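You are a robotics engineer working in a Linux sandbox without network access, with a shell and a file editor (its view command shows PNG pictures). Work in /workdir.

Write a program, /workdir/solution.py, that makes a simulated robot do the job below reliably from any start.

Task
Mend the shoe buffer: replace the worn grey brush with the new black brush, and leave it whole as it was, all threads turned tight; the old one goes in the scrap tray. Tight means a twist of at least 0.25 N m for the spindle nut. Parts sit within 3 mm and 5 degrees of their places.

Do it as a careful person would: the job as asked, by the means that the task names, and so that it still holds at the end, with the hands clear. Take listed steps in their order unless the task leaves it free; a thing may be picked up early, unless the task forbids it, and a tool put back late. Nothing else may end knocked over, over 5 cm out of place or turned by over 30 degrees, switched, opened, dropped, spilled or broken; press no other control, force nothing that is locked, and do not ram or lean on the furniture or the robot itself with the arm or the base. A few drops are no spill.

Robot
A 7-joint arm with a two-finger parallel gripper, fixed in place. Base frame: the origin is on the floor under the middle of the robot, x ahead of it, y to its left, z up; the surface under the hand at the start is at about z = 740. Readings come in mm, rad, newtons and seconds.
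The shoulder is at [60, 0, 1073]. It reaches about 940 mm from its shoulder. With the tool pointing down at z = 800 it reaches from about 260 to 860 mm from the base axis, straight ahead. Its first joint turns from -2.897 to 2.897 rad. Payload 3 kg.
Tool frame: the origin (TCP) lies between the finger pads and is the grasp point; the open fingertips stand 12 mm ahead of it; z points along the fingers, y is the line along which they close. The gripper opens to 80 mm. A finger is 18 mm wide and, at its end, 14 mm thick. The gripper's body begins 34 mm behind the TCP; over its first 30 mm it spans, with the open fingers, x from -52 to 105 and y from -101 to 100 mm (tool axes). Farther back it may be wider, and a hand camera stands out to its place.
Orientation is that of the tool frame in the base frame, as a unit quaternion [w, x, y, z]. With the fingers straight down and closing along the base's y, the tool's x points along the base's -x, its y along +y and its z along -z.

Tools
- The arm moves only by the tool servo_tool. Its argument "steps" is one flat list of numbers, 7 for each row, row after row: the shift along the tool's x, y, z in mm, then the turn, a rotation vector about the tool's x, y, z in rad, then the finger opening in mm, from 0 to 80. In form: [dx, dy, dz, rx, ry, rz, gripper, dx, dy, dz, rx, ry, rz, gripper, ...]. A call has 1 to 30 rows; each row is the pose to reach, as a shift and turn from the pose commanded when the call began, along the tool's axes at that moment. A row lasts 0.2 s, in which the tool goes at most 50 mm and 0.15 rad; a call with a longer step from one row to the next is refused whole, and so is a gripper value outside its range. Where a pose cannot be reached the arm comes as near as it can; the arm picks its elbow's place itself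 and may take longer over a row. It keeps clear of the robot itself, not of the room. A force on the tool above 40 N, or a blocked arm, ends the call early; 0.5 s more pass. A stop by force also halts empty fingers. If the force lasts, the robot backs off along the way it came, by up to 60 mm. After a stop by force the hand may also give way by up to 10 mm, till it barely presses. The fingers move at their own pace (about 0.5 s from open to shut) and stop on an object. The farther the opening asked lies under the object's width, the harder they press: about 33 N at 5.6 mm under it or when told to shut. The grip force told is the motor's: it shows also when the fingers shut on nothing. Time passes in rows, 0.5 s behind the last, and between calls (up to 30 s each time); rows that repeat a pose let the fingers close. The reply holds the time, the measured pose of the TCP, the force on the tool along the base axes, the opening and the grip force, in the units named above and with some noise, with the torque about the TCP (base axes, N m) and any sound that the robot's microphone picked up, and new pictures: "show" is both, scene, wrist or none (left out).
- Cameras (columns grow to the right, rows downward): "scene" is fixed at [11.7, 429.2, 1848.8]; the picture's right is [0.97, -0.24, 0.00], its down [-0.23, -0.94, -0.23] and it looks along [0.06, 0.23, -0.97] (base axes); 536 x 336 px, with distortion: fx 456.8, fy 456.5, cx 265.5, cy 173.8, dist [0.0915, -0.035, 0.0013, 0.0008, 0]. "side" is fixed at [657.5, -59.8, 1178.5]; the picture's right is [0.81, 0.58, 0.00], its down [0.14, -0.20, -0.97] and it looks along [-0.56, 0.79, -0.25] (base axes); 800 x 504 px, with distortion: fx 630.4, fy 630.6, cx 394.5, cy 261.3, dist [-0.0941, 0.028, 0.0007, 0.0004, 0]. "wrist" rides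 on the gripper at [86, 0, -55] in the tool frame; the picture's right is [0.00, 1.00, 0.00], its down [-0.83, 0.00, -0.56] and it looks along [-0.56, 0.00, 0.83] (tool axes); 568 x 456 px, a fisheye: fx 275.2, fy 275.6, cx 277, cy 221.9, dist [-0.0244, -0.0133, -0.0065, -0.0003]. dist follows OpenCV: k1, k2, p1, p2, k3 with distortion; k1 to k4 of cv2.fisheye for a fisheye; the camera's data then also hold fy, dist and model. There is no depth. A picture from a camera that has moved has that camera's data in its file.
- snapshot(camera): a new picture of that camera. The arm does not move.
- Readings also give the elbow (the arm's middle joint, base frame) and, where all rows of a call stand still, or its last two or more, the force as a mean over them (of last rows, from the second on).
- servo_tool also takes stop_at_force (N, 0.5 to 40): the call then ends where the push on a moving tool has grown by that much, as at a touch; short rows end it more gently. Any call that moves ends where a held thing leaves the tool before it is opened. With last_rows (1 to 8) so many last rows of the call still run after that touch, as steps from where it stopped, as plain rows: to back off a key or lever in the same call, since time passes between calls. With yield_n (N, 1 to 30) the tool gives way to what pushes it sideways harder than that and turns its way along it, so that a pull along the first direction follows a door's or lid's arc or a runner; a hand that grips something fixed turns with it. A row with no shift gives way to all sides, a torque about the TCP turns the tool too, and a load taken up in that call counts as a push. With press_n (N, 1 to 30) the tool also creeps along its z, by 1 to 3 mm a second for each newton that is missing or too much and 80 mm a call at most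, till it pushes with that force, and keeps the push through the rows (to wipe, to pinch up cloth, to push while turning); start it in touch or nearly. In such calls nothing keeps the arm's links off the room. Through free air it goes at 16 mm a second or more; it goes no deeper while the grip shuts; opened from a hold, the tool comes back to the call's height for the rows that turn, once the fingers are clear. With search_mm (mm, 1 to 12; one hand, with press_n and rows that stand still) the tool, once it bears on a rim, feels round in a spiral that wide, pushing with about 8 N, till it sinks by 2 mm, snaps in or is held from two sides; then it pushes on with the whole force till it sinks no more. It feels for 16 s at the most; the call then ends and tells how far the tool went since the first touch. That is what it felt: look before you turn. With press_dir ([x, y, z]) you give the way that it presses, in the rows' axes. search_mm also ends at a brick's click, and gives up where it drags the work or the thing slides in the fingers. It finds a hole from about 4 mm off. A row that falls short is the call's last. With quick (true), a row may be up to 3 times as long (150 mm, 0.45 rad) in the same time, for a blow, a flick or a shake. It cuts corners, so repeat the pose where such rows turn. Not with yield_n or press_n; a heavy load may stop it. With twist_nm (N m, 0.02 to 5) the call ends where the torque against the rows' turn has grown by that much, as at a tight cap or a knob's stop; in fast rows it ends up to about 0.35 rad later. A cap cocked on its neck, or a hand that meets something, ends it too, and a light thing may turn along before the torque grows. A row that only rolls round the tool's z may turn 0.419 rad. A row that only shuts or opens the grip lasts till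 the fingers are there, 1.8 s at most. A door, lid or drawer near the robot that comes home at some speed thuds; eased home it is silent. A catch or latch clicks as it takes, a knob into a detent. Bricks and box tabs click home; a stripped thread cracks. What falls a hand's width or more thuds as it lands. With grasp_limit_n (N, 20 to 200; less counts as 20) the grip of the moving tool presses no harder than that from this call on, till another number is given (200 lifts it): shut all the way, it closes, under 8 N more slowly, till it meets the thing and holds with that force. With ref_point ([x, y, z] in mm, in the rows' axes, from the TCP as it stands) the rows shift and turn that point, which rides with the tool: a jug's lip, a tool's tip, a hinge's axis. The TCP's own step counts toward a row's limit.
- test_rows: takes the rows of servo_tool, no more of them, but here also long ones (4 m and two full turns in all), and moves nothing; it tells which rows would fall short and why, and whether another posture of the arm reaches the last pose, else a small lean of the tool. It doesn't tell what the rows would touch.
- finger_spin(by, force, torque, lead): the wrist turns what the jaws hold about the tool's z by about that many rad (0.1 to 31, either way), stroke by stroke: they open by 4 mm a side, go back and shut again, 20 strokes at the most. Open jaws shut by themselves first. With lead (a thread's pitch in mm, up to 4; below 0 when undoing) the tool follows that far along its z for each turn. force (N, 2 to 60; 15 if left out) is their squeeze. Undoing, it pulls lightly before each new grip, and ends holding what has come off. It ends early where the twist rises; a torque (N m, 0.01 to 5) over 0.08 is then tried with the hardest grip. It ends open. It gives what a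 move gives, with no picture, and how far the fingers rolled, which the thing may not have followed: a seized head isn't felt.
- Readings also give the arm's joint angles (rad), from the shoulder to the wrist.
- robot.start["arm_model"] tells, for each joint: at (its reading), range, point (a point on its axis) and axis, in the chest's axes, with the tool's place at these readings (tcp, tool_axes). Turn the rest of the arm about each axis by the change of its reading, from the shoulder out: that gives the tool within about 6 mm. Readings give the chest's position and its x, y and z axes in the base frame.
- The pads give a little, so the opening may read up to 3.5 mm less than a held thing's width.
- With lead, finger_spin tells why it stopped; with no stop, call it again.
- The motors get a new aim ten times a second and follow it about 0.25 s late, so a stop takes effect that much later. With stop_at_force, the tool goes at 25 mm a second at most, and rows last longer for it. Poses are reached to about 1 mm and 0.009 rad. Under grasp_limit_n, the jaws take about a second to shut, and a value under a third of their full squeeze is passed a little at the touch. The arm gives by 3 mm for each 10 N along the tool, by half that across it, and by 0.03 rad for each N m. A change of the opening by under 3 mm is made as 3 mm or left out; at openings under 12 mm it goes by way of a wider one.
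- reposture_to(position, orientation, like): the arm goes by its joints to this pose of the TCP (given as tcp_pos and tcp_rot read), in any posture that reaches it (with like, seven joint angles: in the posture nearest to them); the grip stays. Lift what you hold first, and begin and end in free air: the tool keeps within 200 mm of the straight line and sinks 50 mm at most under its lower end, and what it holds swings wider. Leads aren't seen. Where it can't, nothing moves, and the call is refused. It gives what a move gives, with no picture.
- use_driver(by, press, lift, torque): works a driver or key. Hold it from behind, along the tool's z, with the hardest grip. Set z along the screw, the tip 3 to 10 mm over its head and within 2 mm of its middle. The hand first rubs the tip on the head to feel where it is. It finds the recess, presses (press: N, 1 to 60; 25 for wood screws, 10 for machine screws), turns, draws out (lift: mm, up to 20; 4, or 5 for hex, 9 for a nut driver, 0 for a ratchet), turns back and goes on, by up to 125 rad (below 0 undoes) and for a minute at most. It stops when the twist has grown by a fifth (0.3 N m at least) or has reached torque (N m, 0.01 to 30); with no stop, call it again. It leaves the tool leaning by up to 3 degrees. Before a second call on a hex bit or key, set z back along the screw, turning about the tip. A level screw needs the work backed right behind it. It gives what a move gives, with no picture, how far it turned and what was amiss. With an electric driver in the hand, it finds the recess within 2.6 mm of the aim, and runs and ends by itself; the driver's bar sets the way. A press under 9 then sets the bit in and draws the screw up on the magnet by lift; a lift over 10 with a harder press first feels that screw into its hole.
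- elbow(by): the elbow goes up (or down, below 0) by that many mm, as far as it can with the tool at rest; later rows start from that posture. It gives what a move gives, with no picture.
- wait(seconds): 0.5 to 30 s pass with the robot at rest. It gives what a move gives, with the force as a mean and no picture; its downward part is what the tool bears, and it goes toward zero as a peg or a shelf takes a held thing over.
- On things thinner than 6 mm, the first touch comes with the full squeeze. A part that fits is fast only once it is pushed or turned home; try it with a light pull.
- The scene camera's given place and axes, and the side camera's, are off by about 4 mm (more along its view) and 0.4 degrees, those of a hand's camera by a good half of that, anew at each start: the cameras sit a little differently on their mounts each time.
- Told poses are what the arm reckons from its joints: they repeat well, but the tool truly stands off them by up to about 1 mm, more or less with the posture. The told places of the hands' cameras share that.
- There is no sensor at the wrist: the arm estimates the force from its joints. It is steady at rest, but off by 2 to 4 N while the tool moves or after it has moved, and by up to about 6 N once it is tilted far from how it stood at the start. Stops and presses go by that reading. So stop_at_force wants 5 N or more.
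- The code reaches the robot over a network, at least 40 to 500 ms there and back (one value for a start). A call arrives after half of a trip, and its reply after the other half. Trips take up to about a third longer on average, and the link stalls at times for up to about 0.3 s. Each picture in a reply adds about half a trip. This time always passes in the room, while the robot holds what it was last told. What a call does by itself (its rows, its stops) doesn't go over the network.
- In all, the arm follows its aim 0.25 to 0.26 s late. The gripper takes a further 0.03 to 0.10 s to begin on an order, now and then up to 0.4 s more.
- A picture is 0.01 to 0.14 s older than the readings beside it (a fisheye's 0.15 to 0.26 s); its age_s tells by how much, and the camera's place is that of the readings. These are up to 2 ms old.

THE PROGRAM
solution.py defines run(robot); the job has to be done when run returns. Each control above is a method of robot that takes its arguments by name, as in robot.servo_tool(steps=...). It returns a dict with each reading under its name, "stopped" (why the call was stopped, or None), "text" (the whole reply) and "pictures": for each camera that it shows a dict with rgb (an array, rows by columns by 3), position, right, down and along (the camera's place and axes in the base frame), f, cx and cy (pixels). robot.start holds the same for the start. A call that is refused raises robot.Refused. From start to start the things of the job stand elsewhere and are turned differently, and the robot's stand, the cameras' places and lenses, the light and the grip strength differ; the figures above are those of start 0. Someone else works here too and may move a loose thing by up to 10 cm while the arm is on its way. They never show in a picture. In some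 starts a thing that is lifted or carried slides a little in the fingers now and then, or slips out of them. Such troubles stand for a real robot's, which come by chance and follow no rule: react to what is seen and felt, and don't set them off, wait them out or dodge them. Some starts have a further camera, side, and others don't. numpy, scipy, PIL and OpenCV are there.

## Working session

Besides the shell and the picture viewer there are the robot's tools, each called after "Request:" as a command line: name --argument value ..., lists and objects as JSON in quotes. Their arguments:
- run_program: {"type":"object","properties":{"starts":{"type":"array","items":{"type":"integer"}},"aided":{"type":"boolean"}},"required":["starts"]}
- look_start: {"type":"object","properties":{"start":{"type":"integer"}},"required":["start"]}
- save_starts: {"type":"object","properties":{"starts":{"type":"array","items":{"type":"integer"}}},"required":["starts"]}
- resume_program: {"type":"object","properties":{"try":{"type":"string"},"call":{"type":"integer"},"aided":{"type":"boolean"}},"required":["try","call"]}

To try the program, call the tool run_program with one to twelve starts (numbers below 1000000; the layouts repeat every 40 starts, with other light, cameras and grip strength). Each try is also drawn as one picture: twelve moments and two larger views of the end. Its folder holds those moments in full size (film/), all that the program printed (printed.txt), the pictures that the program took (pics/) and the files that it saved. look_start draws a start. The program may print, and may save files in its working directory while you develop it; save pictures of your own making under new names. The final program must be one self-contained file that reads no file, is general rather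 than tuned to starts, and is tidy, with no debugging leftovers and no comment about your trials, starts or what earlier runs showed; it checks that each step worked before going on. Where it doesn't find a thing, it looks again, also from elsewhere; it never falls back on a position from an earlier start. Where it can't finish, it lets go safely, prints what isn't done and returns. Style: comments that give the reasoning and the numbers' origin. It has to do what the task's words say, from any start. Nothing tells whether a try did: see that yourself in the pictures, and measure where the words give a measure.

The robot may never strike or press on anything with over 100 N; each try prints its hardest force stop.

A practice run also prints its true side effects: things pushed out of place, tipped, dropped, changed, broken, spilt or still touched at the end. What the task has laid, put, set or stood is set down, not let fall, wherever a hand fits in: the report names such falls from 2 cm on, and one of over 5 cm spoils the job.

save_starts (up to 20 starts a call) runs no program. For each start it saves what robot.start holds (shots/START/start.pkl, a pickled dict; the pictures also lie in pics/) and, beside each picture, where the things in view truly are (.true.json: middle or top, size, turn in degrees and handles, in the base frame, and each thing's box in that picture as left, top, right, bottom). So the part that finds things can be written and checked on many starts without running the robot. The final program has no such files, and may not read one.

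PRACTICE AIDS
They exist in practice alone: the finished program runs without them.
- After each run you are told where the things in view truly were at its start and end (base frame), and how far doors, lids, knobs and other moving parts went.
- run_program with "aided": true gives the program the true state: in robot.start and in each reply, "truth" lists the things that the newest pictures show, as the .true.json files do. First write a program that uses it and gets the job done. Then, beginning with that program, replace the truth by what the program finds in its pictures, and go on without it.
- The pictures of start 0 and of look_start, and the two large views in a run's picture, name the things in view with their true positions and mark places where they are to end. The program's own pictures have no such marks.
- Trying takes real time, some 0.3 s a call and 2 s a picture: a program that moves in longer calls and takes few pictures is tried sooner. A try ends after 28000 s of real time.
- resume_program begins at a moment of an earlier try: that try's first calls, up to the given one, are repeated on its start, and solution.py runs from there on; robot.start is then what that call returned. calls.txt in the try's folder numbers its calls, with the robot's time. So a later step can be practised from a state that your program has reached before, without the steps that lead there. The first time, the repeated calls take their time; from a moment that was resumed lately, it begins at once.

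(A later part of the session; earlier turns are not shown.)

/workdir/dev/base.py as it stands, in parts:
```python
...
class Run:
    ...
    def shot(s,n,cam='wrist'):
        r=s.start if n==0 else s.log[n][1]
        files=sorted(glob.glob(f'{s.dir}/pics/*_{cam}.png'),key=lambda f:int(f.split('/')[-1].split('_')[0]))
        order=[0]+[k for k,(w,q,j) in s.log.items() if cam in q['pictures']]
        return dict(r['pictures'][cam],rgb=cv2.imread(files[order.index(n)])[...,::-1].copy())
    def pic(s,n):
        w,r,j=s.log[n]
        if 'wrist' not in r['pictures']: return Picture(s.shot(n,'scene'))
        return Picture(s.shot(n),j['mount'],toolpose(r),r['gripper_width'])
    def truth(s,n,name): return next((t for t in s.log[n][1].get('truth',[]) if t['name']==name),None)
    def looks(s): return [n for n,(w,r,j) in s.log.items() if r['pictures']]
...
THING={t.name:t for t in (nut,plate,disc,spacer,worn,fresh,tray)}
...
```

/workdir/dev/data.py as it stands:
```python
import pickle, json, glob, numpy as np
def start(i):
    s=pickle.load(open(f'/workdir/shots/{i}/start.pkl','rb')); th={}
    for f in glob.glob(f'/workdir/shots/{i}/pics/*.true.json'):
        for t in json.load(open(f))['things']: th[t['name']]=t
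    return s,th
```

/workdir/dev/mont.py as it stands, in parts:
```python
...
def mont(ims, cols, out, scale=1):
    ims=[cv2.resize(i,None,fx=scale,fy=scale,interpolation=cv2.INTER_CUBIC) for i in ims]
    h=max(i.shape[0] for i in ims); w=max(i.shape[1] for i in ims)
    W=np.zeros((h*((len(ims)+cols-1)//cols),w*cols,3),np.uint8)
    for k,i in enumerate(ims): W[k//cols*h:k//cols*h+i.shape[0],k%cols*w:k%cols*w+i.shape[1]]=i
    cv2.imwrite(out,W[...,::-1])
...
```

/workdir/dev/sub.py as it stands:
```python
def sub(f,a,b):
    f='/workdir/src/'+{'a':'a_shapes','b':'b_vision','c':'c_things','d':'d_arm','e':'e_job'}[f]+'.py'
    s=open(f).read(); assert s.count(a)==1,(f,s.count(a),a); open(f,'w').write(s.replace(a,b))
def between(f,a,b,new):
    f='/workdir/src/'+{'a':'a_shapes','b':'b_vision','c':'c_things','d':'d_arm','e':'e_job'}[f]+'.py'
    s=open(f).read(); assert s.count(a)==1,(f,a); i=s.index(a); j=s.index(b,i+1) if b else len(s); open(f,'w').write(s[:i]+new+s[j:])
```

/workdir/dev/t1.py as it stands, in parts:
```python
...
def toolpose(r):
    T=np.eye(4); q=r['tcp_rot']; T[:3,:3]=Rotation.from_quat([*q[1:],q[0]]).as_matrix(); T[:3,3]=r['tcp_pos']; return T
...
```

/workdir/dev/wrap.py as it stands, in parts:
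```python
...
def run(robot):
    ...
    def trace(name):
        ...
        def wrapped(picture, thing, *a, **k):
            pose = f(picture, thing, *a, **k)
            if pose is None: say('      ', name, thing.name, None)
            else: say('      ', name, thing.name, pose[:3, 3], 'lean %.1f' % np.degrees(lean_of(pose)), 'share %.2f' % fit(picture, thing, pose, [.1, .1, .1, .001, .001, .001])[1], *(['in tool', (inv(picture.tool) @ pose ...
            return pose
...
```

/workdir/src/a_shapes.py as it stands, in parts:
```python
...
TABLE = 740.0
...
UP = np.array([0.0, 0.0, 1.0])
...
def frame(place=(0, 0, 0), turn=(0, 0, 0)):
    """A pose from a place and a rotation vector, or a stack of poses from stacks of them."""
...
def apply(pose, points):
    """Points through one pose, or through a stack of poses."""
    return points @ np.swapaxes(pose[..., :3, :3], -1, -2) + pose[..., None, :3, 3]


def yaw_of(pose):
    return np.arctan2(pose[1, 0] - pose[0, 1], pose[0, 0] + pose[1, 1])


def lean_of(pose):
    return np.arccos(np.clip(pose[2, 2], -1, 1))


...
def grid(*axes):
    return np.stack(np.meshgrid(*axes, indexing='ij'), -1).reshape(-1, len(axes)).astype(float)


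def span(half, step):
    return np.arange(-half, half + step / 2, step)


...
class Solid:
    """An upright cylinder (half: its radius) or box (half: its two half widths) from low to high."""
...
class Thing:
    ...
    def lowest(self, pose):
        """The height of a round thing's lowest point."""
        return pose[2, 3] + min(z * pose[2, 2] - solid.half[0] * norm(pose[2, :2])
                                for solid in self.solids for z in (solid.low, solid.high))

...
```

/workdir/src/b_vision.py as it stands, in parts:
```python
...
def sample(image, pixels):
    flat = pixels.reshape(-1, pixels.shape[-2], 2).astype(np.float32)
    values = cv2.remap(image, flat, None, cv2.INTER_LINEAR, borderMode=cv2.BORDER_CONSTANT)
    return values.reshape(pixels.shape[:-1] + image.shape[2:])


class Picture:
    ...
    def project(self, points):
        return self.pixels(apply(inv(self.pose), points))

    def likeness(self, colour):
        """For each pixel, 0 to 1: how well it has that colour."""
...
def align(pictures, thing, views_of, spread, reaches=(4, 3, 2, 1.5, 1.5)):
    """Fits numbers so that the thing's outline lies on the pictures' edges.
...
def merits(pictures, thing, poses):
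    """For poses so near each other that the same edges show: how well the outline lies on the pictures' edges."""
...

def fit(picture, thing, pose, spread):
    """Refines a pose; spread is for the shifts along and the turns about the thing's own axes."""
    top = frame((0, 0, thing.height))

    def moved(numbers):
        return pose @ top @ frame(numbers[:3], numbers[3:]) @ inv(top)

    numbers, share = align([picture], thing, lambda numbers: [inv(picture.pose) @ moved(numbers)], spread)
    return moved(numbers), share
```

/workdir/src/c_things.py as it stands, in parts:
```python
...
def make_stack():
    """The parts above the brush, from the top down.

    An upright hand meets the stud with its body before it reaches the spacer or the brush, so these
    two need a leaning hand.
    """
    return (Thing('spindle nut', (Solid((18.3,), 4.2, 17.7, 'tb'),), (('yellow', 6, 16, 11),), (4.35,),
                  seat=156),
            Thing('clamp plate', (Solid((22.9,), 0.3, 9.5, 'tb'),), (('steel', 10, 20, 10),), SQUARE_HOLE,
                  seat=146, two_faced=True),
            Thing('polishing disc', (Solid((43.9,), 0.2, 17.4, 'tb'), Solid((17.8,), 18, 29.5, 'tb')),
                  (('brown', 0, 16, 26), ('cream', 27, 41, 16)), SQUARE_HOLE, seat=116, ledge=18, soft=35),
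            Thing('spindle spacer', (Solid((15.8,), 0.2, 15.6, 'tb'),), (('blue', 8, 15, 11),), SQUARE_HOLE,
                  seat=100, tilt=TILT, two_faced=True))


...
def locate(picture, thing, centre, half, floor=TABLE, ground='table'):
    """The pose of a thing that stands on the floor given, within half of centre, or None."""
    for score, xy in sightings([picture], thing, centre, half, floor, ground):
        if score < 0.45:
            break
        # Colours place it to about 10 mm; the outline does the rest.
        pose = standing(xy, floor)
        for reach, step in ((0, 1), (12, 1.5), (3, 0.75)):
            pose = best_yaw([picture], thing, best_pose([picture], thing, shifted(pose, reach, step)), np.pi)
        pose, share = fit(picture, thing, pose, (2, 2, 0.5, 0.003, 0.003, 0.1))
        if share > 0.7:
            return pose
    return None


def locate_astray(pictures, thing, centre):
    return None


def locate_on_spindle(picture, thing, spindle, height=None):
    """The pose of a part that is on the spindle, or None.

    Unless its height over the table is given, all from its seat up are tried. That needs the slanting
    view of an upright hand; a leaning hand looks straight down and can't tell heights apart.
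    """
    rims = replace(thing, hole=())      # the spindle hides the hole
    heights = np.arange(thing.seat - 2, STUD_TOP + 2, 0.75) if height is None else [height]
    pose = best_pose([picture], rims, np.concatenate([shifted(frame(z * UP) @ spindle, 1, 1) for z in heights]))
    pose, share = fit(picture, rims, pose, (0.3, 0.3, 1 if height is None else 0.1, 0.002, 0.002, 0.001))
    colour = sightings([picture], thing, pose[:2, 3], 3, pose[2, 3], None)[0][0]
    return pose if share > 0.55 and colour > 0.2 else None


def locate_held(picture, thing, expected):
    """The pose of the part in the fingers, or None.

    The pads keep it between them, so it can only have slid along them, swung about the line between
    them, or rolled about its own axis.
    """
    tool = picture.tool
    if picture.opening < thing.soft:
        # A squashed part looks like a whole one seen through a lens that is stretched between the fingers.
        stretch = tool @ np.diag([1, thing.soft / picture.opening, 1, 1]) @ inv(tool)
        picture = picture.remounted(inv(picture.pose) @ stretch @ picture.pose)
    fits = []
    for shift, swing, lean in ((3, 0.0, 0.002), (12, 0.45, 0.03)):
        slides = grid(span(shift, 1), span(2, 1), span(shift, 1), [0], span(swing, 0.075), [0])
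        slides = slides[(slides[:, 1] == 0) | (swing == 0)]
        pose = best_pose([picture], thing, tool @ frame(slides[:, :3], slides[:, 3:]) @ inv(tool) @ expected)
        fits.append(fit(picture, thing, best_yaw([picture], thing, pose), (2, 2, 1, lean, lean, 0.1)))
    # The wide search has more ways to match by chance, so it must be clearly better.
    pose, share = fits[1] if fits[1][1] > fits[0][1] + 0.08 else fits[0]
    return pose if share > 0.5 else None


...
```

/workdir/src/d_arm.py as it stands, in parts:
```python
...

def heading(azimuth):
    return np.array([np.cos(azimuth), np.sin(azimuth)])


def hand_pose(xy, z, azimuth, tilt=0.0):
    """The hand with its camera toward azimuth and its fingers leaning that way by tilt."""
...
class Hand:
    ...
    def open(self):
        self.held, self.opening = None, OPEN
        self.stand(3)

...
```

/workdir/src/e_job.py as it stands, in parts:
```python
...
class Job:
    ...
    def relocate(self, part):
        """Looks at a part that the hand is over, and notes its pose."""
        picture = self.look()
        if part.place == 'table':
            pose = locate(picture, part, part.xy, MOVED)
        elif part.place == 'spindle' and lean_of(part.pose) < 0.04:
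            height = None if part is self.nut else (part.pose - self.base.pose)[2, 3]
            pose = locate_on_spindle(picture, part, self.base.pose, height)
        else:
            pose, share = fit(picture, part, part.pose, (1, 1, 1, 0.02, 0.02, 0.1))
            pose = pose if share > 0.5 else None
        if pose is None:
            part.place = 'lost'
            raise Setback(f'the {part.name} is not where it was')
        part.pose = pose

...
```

```bash
cd /workdir; cat > dev/astray_data.py <<'E'
exec(open('dev/base.py').read())
def cases():
    out=[]
    for k in (8,9,10,11,12,14,16):
        R=Run(f'017_start{k}')
        ns=[n for n in R.looks() if '_park.examine' in R.log[n][0]]
        for a,b in zip(ns[::2],ns[1::2]):
            xy=np.array(R.log[a][1]['tcp_pos'][:2])
            ts=[t for t in R.log[b][1]['truth'] if t['name'] in THING and 'centre' in t and norm(np.array(t['centre'][:2])-xy)<25]
            if ts: out.append((R,a,b,xy,ts[0]))
    return out
if __name__=='__main__':
    ims=[]
    for R,a,b,xy,t in cases():
        print(R.dir[-12:],a,b,t['name'],t['centre'],t['tilt'],t['yaw'])
        if t['tilt']>5:
            for n in (a,b):
                p=R.pic(n); c=p.project(np.array([t['centre']],float))[0]; s=4; h=40
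                ims.append(cv2.warpAffine(p.lens['rgb'],np.array([[s,0,(h-c[0])*s],[0,s,(h-c[1])*s]]),(2*h*s,2*h*s),flags=cv2.INTER_CUBIC))
    R=Run('016_start5')
    print([(n,R.log[n][0]) for n in R.looks() if 70<n<95])
    for n in [n for n in R.looks() if 70<n<95]:
        t=R.truth(n,'spindle spacer')
        if t and t['tilt']>5 and 'wrist' in R.log[n][1]['pictures']:
            print(n,t,R.log[n][1]['tcp_pos'])
            p=R.pic(n); c=p.project(np.array([t['centre']],float))[0]; s=4; h=40
            ims.append(cv2.warpAffine(p.lens['rgb'],np.array([[s,0,(h-c[0])*s],[0,s,(h-c[1])*s]]),(2*h*s,2*h*s),flags=cv2.INTER_CUBIC))
    mont(ims,4,'view/m.png')
E
python dev/astray_data.py
```

```text
s/017_start8 39 41 spindle nut [560.0, 148.0, 749.0] 180 -13.0
s/017_start8 59 61 clamp plate [601.0, 247.0, 745.0] 0 -103.0
s/017_start8 80 82 polishing disc [596.0, 524.0, 755.0] 0 -76.0
s/017_start8 101 103 spindle spacer [711.0, 290.0, 748.0] 0 -104.0
s/017_start8 122 124 worn grey brush [762.0, -233.0, 759.0] 0 -135.0
s/017_start9 39 41 spindle nut [527.0, 410.0, 749.0] 0 150.0
s/017_start9 59 61 clamp plate [771.0, -106.0, 745.0] 180 120.0
s/017_start9 81 83 polishing disc [556.0, 579.0, 755.0] 0 -31.0
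s/017_start9 103 105 spindle spacer [531.0, -7.0, 748.0] 0 -75.0
s/017_start9 124 126 worn grey brush [652.0, -295.0, 759.0] 0 -76.0
/017_start10 39 41 spindle nut [480.0, 322.0, 749.0] 180 -62.0
/017_start11 39 41 spindle nut [459.0, 206.0, 749.0] 180 -172.0
/017_start14 39 41 spindle nut [498.0, -134.0, 749.0] 0 172.0
/017_start14 59 61 clamp plate [562.0, 405.0, 745.0] 180 121.0
/017_start14 80 82 polishing disc [750.0, -323.0, 755.0] 0 -104.0
[(72, 'measure_grip.look.look'), (76, 'search.look'), (80, 'search.lookouts.look'), (82, 'search.look_at.look'), (84, 'take.approach.relocate.look.look'), (87, 'take.approach.close_in.relocate.look.look'), (91, 'measure_grip.look.look'), (94, 'scrap.set_down.measure_grip.look.look')]
76 {'name': 'spindle spacer', 'centre': [793.0, 81.0, 756.0], 'size': [32.0, 32.0, 16.0], 'yaw': -154.0, 'tilt': 90, 'foot_top_z': [736.0, 776.0]} [639.9, 379.5, 974.8]
80 {'name': 'spindle spacer', 'centre': [793.0, 81.0, 756.0], 'size': [32.0, 32.0, 16.0], 'yaw': -154.0, 'tilt': 90, 'foot_top_z': [736.0, 776.0]} [461.6, 262.7, 1100.2]
82 {'name': 'spindle spacer', 'centre': [793.0, 81.0, 756.0], 'size': [32.0, 32.0, 16.0], 'yaw': -154.0, 'tilt': 90, 'foot_top_z': [736.0, 776.0]} [699.3, 66.7, 1059.9]
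84 {'name': 'spindle spacer', 'centre': [793.0, 81.0, 756.0], 'size': [32.0, 32.0, 16.0], 'yaw': -154.0, 'tilt': 90, 'foot_top_z': [736.0, 776.0]} [643.0, 377.7, 972.5]
87 {'name': 'spindle spacer', 'centre': [793.0, 81.0, 756.0], 'size': [32.0, 32.0, 16.0], 'yaw': -154.0, 'tilt': 90, 'foot_top_z': [736.0, 776.0]} [641.2, 376.8, 887.5]
91 {'name': 'spindle spacer', 'centre': [793.0, 81.0, 756.0], 'size': [32.0, 32.0, 16.0], 'yaw': -154.0, 'tilt': 90, 'foot_top_z': [736.0, 776.0]} [641.2, 377.3, 972.5]
94 {'name': 'spindle spacer', 'centre': [793.0, 81.0, 756.0], 'size': [32.0, 32.0, 16.0], 'yaw': -154.0, 'tilt': 90, 'foot_top_z': [736.0, 776.0]} [567.4, 191.8, 828.4]
```

View /workdir/view/m.png

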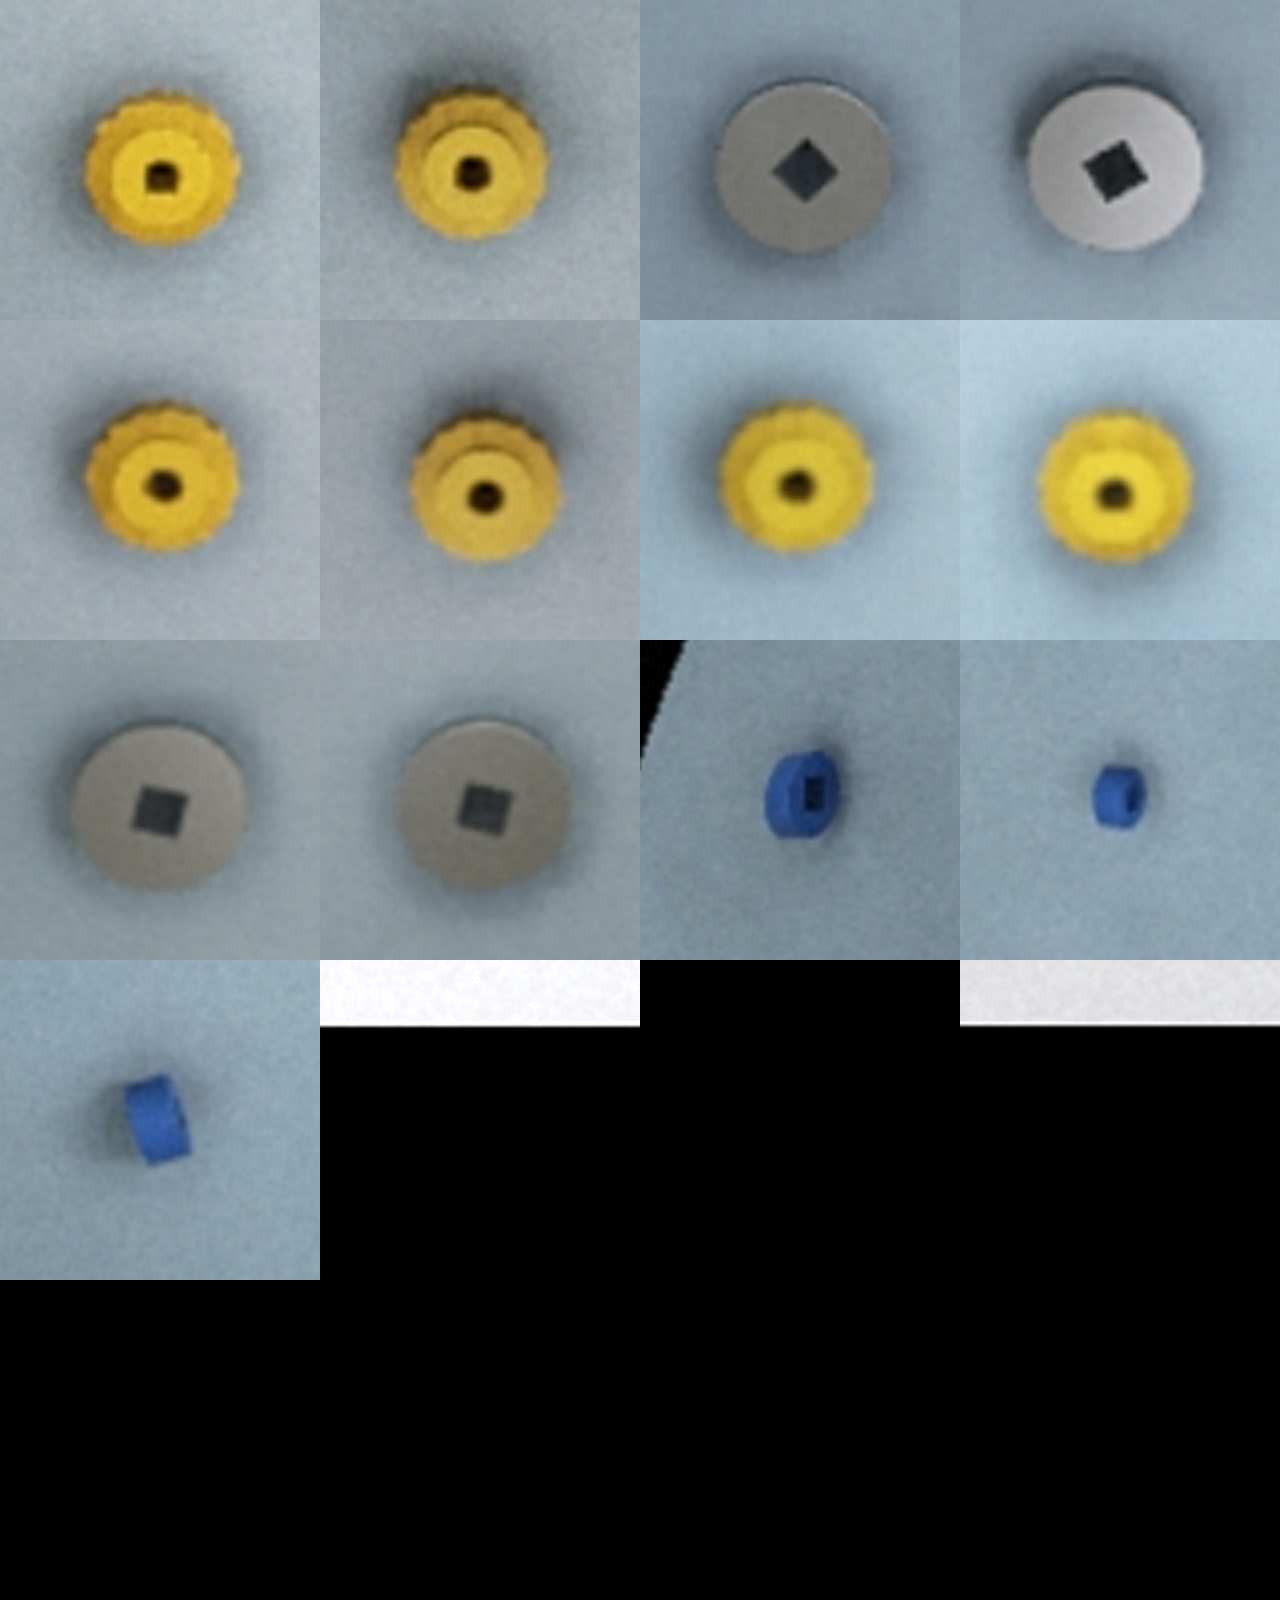

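```bash
cd /workdir; cat > /tmp/ed.py <<'E'
exec(open('/workdir/dev/sub.py').read())
between('c','def locate_astray','def locate_on_spindle','''def locate_astray(pictures, thing, centre):
    """The pose of a part that lies near centre in any way and at any height, from two pictures; or None."""
    colour, _, size, height = thing.rings[0]
    # The middle of its first colour is where the lines of sight to that colour, well blurred, cross.
    cells = grid(centre[0] + span(60, 2), centre[1] + span(60, 2), TABLE + np.arange(4, 200, 2))[:, None]
    alike = np.prod([sample(cv2.GaussianBlur(picture.likeness(colour), (0, 0), 0.8 * size),
                            picture.project(cells.reshape(61, -1, 3))) for picture in pictures], axis=0)
    near = frame(cells[alike.argmax()] + grid(*[span(4.5, 1.5)] * 3))
    # Its axis is tried in all directions, about 15 degrees apart.
    rims, guesses = replace(thing, hole=()), []
    for lean in np.arange(13 if not (thing.ledge or thing.two_faced) else 7) * np.pi / 12:
        for toward in np.linspace(0, 2 * np.pi, 1 + int(23 * np.sin(lean)), endpoint=False):
            poses = near @ frame(turn=lean * np.r_[heading(toward), 0]) @ frame(-height * UP)
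            merit = merits(pictures, rims, poses)
            guesses.append((merit.max(), poses[merit.argmax()]))
    guesses.sort(key=lambda guess: -guess[0])
    fits = [fit(pictures, rims, pose, (2, 2, 2, 0.1, 0.1, 0.001)) for _, pose in guesses[:12]]
    return fits


''')
sub('b','''def fit(picture, thing, pose, spread):''','''def fit(pictures, thing, pose, spread):''')
sub('b','''    numbers, share = align([picture], thing, lambda numbers: [inv(picture.pose) @ moved(numbers)], spread)
''','''    numbers, share = align(pictures, thing, lambda numbers: [inv(p.pose) @ moved(numbers) for p in pictures], spread)
''')
sub('c',"fit(picture, thing, pose, (2, 2, 0.5","fit([picture], thing, pose, (2, 2, 0.5")
sub('c',"fit(picture, rims, pose, (0.3","fit([picture], rims, pose, (0.3")
sub('c',"fits.append(fit(picture, thing,","fits.append(fit([picture], thing,")
sub('e',"fit(picture, part, part.pose","fit([picture], part, part.pose")
sub('c',"(Solid((18.3,), 4.2, 17.7, 'tb'),), (('yellow', 6, 16, 11),), (4.35,),\n                  seat=156)","(Solid((12,), 0, 4.2, 'b'), Solid((18.3,), 4.2, 17.7, 'tb')),\n                  (('yellow', 6, 16, 11),), (4.35,), seat=156)")
sub('d','''def heading(azimuth):
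    return np.array([np.cos(azimuth), np.sin(azimuth)])


''','')
sub('a','''def yaw_of(pose):''','''def heading(azimuth):
    return np.array([np.cos(azimuth), np.sin(azimuth)])


def yaw_of(pose):''')
E
python /tmp/ed.py; sed -i 's/fit(picture, thing, pose, \[.1/fit([picture], thing, pose, [.1/' dev/wrap.py
cat > dev/astray.py <<'E'
exec(open('dev/astray_data.py').read().split("if __name__")[0])
C=[([R.pic(a),R.pic(b)],xy,t) for R,a,b,xy,t in cases()]
R=Run('016_start5'); t=R.truth(82,'spindle spacer'); C.append(([R.pic(76),R.pic(82)],np.array([790,85.]),t))
for k in (8,9):
    R=Run(f'017_start{k}'); ns=[k for k in R.looks() if R.log[k][0].startswith('survey')][-4:]; m=R.log[max(R.log)][2]['mount']
    C.append(([Picture(R.shot(n),m,toolpose(R.log[n][1]),70) for n in ns[:2]],np.array(R.log[ns[0]][1]['tcp_pos'][:2]),R.truth(ns[0],'spindle nut')))
for ps,xy,t in C:
    th=THING[t['name']]; t0=time.time(); fits=locate_astray(ps,th,xy)
    print(t['name'],t['centre'],t['tilt'],'%.1fs'%(time.time()-t0))
    seen=[]
    for i,(pose,share) in enumerate(fits):
        if any(norm(pose[:3,2]-q[:3,2])<.05 and norm(pose[:3,3]-q[:3,3])<1 for q in seen): continue
        seen.append(pose)
        print('    ',i,'share %.2f'%share,'lean %.0f'%np.degrees(lean_of(pose)),'low %.1f'%(th.lowest(pose)-TABLE),'err',apply(pose,np.array([[0,0,th.height/2]]))[0]-t['centre'])
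E
python dev/astray.py
```

```text
spindle nut [560.0, 148.0, 749.0] 180 5.5s
     0 share 0.91 lean 178 low -0.0 err [1.94 0.92 0.25]
     1 share 0.56 lean 119 low -7.3 err [ 0.27 -2.15  3.97]
     2 share 0.52 lean 118 low -8.1 err [ 0.03 -1.87  3.1 ]
     4 share 0.49 lean 150 low -2.6 err [1.2  3.14 5.03]
     5 share 0.54 lean 134 low -9.8 err [ 1.13 -0.44  0.41]
     6 share 0.47 lean 150 low -3.0 err [0.33 2.73 4.74]
     7 share 0.56 lean 137 low -8.3 err [ 0.49 -0.62  1.62]
     8 share 0.47 lean 150 low -3.8 err [3.14 3.   3.84]
     9 share 0.51 lean 134 low -4.5 err [ 3.81 -1.97  5.74]
     10 share 0.54 lean 135 low -8.9 err [ 1.18 -0.69  1.12]
     11 share 0.46 lean 152 low -4.4 err [1.4  3.04 2.92]
clamp plate [601.0, 247.0, 745.0] 0 2.5s
     0 share 0.33 lean 28 low 165.0 err [ 27.33 -49.29 174.94]
     1 share 0.32 lean 47 low 159.8 err [ 27.7  -48.83 174.7 ]
     2 share 0.32 lean 29 low 166.7 err [ 26.43 -48.69 176.79]
     3 share 0.30 lean 28 low 163.9 err [ 27.9  -49.36 173.8 ]
     4 share 0.32 lean 14 low 171.1 err [ 27.22 -48.8  176.14]
     5 share 0.25 lean 75 low 162.8 err [ 31.92 -47.32 181.14]
     6 share 0.30 lean 61 low 161.8 err [ 19.93 -46.68 179.09]
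     7 share 0.24 lean 90 low 165.4 err [ 32.06 -52.09 183.32]
     8 share 0.26 lean 46 low 163.7 err [ 24.91 -49.36 178.36]
     9 share 0.26 lean 44 low 162.5 err [ 27.69 -48.7  176.82]
     10 share 0.29 lean 76 low 160.2 err [ 27.68 -49.54 178.52]
     11 share 0.27 lean 75 low 166.4 err [ 30.85 -47.72 184.76]
polishing disc [596.0, 524.0, 755.0] 0 4.4s
     0 share 0.86 lean 0 low 0.8 err [2.29 1.08 0.9 ]
     7 share 0.61 lean 20 low -10.3 err [5.03 1.4  3.44]
     8 share 0.62 lean 23 low -12.2 err [5.15 2.65 3.75]
     9 share 0.55 lean 21 low -12.8 err [ 4.86 -0.58  1.91]
     10 share 0.61 lean 24 low -13.3 err [4.58 3.74 2.98]
     11 share 0.58 lean 19 low -11.2 err [ 3.85 -1.42  2.32]
spindle spacer [711.0, 290.0, 748.0] 0 2.0s
     0 share 0.95 lean 2 low 0.8 err [2.26 0.83 1.09]
     1 share 0.75 lean 56 low -7.1 err [1.89 0.56 2.32]
     2 share 0.75 lean 55 low -8.1 err [2.34 1.   1.32]
     3 share 0.75 lean 55 low -8.1 err [2.27 0.84 1.36]
     5 share 0.71 lean 46 low -6.7 err [2.36 1.   2.1 ]
     6 share 0.67 lean 31 low -5.4 err [3.21 0.39 1.49]
     7 share 0.66 lean 54 low -8.8 err [2.57 0.61 0.59]
     8 share 0.72 lean 55 low -7.8 err [2.17 0.86 1.6 ]
     9 share 0.69 lean 47 low -7.3 err [2.42 0.44 1.55]
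     10 share 0.67 lean 32 low -5.3 err [3.15 0.71 1.64]
worn grey brush [762.0, -233.0, 759.0] 0 2.7s
     0 share 0.90 lean 0 low -0.3 err [1.59 0.27 0.1 ]
     4 share 0.66 lean 8 low -8.8 err [ 1.98 -2.52 -1.71]
     5 share 0.69 lean 4 low -3.9 err [ 0.69 -0.88 -0.12]
     7 share 0.59 lean 33 low -26.6 err [ 2.33  2.6  -2.18]
     8 share 0.60 lean 33 low -26.5 err [ 1.89  3.07 -2.54]
     9 share 0.51 lean 31 low -29.1 err [ 8.72 -8.95 -6.18]
     10 share 0.53 lean 32 low -23.6 err [10.49  5.63  0.2 ]
     11 share 0.58 lean 50 low -36.7 err [10.33  4.12 -5.25]
spindle nut [527.0, 410.0, 749.0] 0 6.0s
     0 share 0.53 lean 116 low -3.9 err [ 0.98 -3.22  7.35]
     1 share 0.46 lean 116 low -5.3 err [ 1.88 -2.6   5.93]
     2 share 0.51 lean 118 low -3.9 err [ 0.75 -3.05  7.36]
     3 share 0.45 lean 133 low -0.7 err [ 4.18 -1.95  9.61]
     4 share 0.45 lean 134 low -4.5 err [ 1.49 -1.84  5.7 ]
     5 share 0.47 lean 130 low -5.8 err [ 1.14 -1.54  4.81]
     6 share 0.45 lean 132 low -0.5 err [ 3.78 -2.33  9.91]
     7 share 0.48 lean 137 low -0.3 err [ 4.58 -0.62  9.5 ]
     8 share 0.41 lean 135 low -3.3 err [ 0.38 -2.18  6.8 ]
     9 share 0.45 lean 134 low -0.8 err [-1.85 -1.14  9.38]
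     10 share 0.42 lean 145 low 0.2 err [3.91 2.15 8.83]
     11 share 0.44 lean 132 low -1.1 err [-1.39 -2.14  9.39]
clamp plate [771.0, -106.0, 745.0] 180 2.7s
     0 share 0.89 lean 2 low -1.2 err [ 1.38  1.07 -0.5 ]
     2 share 0.83 lean 5 low -2.1 err [ 1.88  1.48 -0.59]
     5 share 0.91 lean 4 low -1.8 err [ 1.63  1.15 -0.65]
     6 share 0.63 lean 25 low -10.1 err [ 1.81  1.95 -1.08]
     7 share 0.66 lean 25 low -18.6 err [ 1.38  5.54 -9.74]
     8 share 0.63 lean 25 low -15.8 err [ 1.34  4.39 -6.85]
     9 share 0.72 lean 21 low -8.7 err [ 2.12  1.69 -1.15]
     10 share 0.69 lean 15 low -5.7 err [ 1.74  3.29 -0.21]
     11 share 0.66 lean 25 low -14.1 err [ 4.5   1.14 -5.16]
polishing disc [556.0, 579.0, 755.0] 0 4.3s
     0 share 0.86 lean 1 low 0.6 err [0.4  0.51 0.93]
     7 share 0.64 lean 24 low -13.9 err [ 3.59 -1.59  2.75]
     8 share 0.52 lean 23 low -14.1 err [4.21 0.51 1.84]
     9 share 0.63 lean 23 low -11.6 err [ 1.67 -2.54  4.05]
     10 share 0.60 lean 22 low -11.9 err [3.37 2.19 2.95]
     11 share 0.64 lean 21 low -10.7 err [ 0.93 -2.46  3.57]
spindle spacer [531.0, -7.0, 748.0] 0 2.4s
     0 share 0.97 lean 2 low 1.1 err [0.86 0.47 1.32]
     1 share 0.70 lean 57 low -7.4 err [0.81 0.73 2.1 ]
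     4 share 0.73 lean 53 low -7.7 err [0.77 0.4  1.61]
     5 share 0.68 lean 54 low -9.3 err [1.29 0.1  0.06]
     6 share 0.70 lean 42 low -6.3 err [0.87 0.28 2.06]
     7 share 0.73 lean 49 low -7.1 err [0.72 0.45 2.  ]
     8 share 0.76 lean 55 low -7.1 err [0.85 0.73 2.29]
     9 share 0.64 lean 31 low -4.8 err [ 1.24 -0.04  1.99]
     11 share 0.74 lean 52 low -7.8 err [1.07 0.5  1.46]
worn grey brush [652.0, -295.0, 759.0] 0 2.8s
     0 share 0.91 lean 1 low -1.0 err [ 0.86  0.35 -0.32]
     6 share 0.87 lean 2 low -2.7 err [ 0.56 -0.05 -0.86]
     7 share 0.50 lean 30 low -25.3 err [10.29  2.22 -2.78]
     8 share 0.58 lean 24 low -23.0 err [ 9.11 -0.83 -4.35]
     9 share 0.57 lean 24 low -21.3 err [ 8.27 -3.2  -2.73]
     10 share 0.55 lean 34 low -28.5 err [ 0.35  2.86 -3.67]
     11 share 0.46 lean 25 low -24.1 err [ 2.53  3.54 -4.74]
spindle nut [480.0, 322.0, 749.0] 180 5.3s
     0 share 0.82 lean 178 low 1.4 err [-1.54 -0.35  1.79]
     1 share 0.52 lean 118 low -7.1 err [-1.21 -3.36  4.16]
     2 share 0.52 lean 117 low -7.7 err [-1.17 -3.1   3.53]
     3 share 0.48 lean 150 low 0.6 err [-2.98  0.67  8.18]
     4 share 0.51 lean 133 low -3.1 err [ 0.78 -2.77  7.22]
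     5 share 0.52 lean 155 low -1.5 err [-1.37  2.35  5.23]
     6 share 0.51 lean 120 low -5.9 err [-2.92 -3.34  5.33]
     7 share 0.54 lean 132 low -3.3 err [-4.13 -2.69  7.12]
     8 share 0.54 lean 136 low -5.4 err [-1.37 -2.82  4.63]
     9 share 0.50 lean 150 low -4.0 err [-0.07  1.6   3.75]
     10 share 0.56 lean 137 low -8.0 err [-1.74 -2.01  1.87]
     11 share 0.53 lean 133 low -5.6 err [-2.86 -2.84  4.78]
spindle nut [459.0, 206.0, 749.0] 180 4.6s
     0 share 0.84 lean 177 low -0.1 err [-0.34 -1.81  0.5 ]
     1 share 0.45 lean 151 low -5.2 err [ 1.29 -1.42  2.2 ]
     2 share 0.45 lean 148 low -4.1 err [ 1.38 -0.38  3.91]
     3 share 0.46 lean 152 low -3.7 err [ 0.92 -2.1   3.65]
     4 share 0.45 lean 148 low -5.3 err [1.34 0.05 2.73]
     5 share 0.50 lean 120 low -6.9 err [-4.24 -0.49  4.3 ]
     6 share 0.47 lean 136 low -8.9 err [-1.73 -1.76  1.15]
     7 share 0.49 lean 152 low -5.9 err [ 0.91 -3.27  1.34]
     8 share 0.47 lean 121 low -5.8 err [-4.39 -1.31  5.4 ]
     9 share 0.43 lean 135 low -7.7 err [-2.25 -0.99  2.41]
     10 share 0.45 lean 151 low -5.0 err [-1.16 -3.01  2.55]
     11 share 0.44 lean 136 low -4.3 err [-2.37 -4.56  5.69]
spindle nut [498.0, -134.0, 749.0] 0 4.7s
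     0 share 0.48 lean 115 low -5.1 err [-2.72 -1.66  6.18]
     1 share 0.51 lean 115 low -1.6 err [-3.94 -0.72  9.68]
     2 share 0.41 lean 117 low -5.6 err [-1.52 -1.41  5.66]
     3 share 0.45 lean 134 low 0.3 err [-0.8  -3.6  10.54]
     4 share 0.46 lean 133 low -4.3 err [-1.6  -1.09  6.01]
     5 share 0.46 lean 132 low -4.6 err [-1.88 -0.66  5.75]
     6 share 0.42 lean 135 low 0.1 err [-2.57  2.41 10.25]
     7 share 0.40 lean 146 low 0.6 err [ 2.96 -0.95  9.11]
     8 share 0.43 lean 136 low -3.0 err [-1.6  -1.65  7.03]
     9 share 0.43 lean 149 low 2.5 err [ 0.23  2.1  10.27]
     10 share 0.45 lean 133 low -3.0 err [-2.71 -0.14  7.3 ]
     11 share 0.48 lean 137 low 0.6 err [-0.13 -3.48 10.44]
clamp plate [562.0, 405.0, 745.0] 180 2.3s
     0 share 0.86 lean 1 low 1.8 err [0.58 0.76 1.98]
     1 share 0.75 lean 8 low -4.3 err [ 1.48  0.28 -1.5 ]
     2 share 0.79 lean 23 low -6.8 err [1.18 0.07 1.31]
     3 share 0.65 lean 14 low -3.0 err [1.84 1.98 2.14]
     4 share 0.81 lean 4 low 1.5 err [0.37 1.07 2.6 ]
     5 share 0.73 lean 25 low -10.9 err [ 2.93 -0.96 -1.81]
     7 share 0.70 lean 23 low -6.8 err [1.21 1.56 1.51]
     8 share 0.77 lean 9 low -3.2 err [ 1.22  1.01 -0.06]
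     10 share 0.70 lean 26 low -13.7 err [ 3.37 -1.83 -4.62]
     11 share 0.66 lean 28 low -15.8 err [ 3.51  3.54 -5.74]
polishing disc [750.0, -323.0, 755.0] 0 3.7s
     0 share 0.83 lean 0 low 1.3 err [-0.47 -0.04  1.3 ]
     7 share 0.67 lean 22 low -13.1 err [ 1.71 -2.97  2.3 ]
     8 share 0.61 lean 24 low -12.2 err [ 2.81 -1.39  3.99]
     9 share 0.62 lean 21 low -13.0 err [-0.39 -3.57  1.44]
     10 share 0.62 lean 22 low -11.1 err [ 2.73 -0.48  4.01]
     11 share 0.49 lean 55 low -23.3 err [ 1.46 -6.39  6.06]
spindle spacer [793.0, 81.0, 756.0] 90 2.2s
     0 share 0.87 lean 89 low -2.1 err [-0.62 -1.1  -2.14]
     1 share 0.86 lean 91 low -2.0 err [-0.78 -0.9  -2.08]
     2 share 0.72 lean 57 low -6.5 err [ 2.77 -5.96 -5.01]
     4 share 0.79 lean 82 low -3.2 err [-0.14 -2.56 -2.47]
     6 share 0.63 lean 50 low -6.3 err [ 2.42 -6.03 -5.18]
     7 share 0.70 lean 20 low -4.1 err [ 3.52 -5.9  -7.35]
     8 share 0.64 lean 17 low -1.9 err [ 2.74 -5.16 -5.93]
     9 share 0.67 lean 57 low -6.7 err [ 2.98 -6.17 -5.21]
     10 share 0.63 lean 46 low -9.0 err [ 3.76 -4.27 -8.24]
     11 share 0.71 lean 58 low -8.2 err [ 3.46 -6.41 -6.68]
spindle nut [740.0, 180.0, 905.0] 0 4.4s
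     0 share 0.37 lean 178 low 146.2 err [ 1.13 -0.22 -9.34]
     1 share 0.32 lean 73 low 134.0 err [ -2.95   4.05 -12.07]
     2 share 0.39 lean 75 low 135.1 err [ -5.29   3.44 -11.03]
     3 share 0.34 lean 164 low 140.4 err [ -1.27  -2.79 -11.25]
     4 share 0.30 lean 149 low 141.5 err [-0.98  2.4  -6.69]
     5 share 0.30 lean 165 low 140.7 err [ -0.77   3.61 -11.08]
     6 share 0.29 lean 150 low 143.1 err [-1.57  2.35 -5.16]
     7 share 0.29 lean 165 low 140.9 err [  1.6    4.52 -10.91]
     8 share 0.36 lean 163 low 139.9 err [  2.7    4.21 -11.5 ]
     9 share 0.42 lean 76 low 134.0 err [ -5.32   1.34 -12.07]
     10 share 0.33 lean 147 low 140.4 err [-1.59  2.11 -7.3 ]
     11 share 0.31 lean 119 low 135.8 err [-4.65  3.99 -9.01]
spindle nut [740.0, 280.0, 905.0] 0 4.6s
     0 share 0.40 lean 179 low 146.6 err [ 0.73  0.6  -9.34]
     1 share 0.38 lean 74 low 134.3 err [ -3.6    4.93 -11.76]
     2 share 0.31 lean 166 low 138.2 err [ -1.87   2.14 -13.93]
     3 share 0.28 lean 150 low 134.7 err [  1.17   3.21 -13.55]
     4 share 0.38 lean 76 low 134.9 err [ -3.72   5.5  -11.22]
     5 share 0.31 lean 147 low 142.3 err [-2.74  1.36 -5.49]
     6 share 0.31 lean 149 low 142.3 err [-2.47  2.78 -5.87]
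     7 share 0.33 lean 151 low 134.6 err [ -1.47  -0.7  -13.81]
     8 share 0.31 lean 75 low 131.8 err [ -4.17   5.35 -14.28]
     9 share 0.37 lean 146 low 141.2 err [-2.66  0.38 -6.37]
     10 share 0.33 lean 167 low 141.1 err [ -2.39  -2.63 -11.31]
     11 share 0.29 lean 167 low 138.8 err [  3.69   3.34 -13.75]
```

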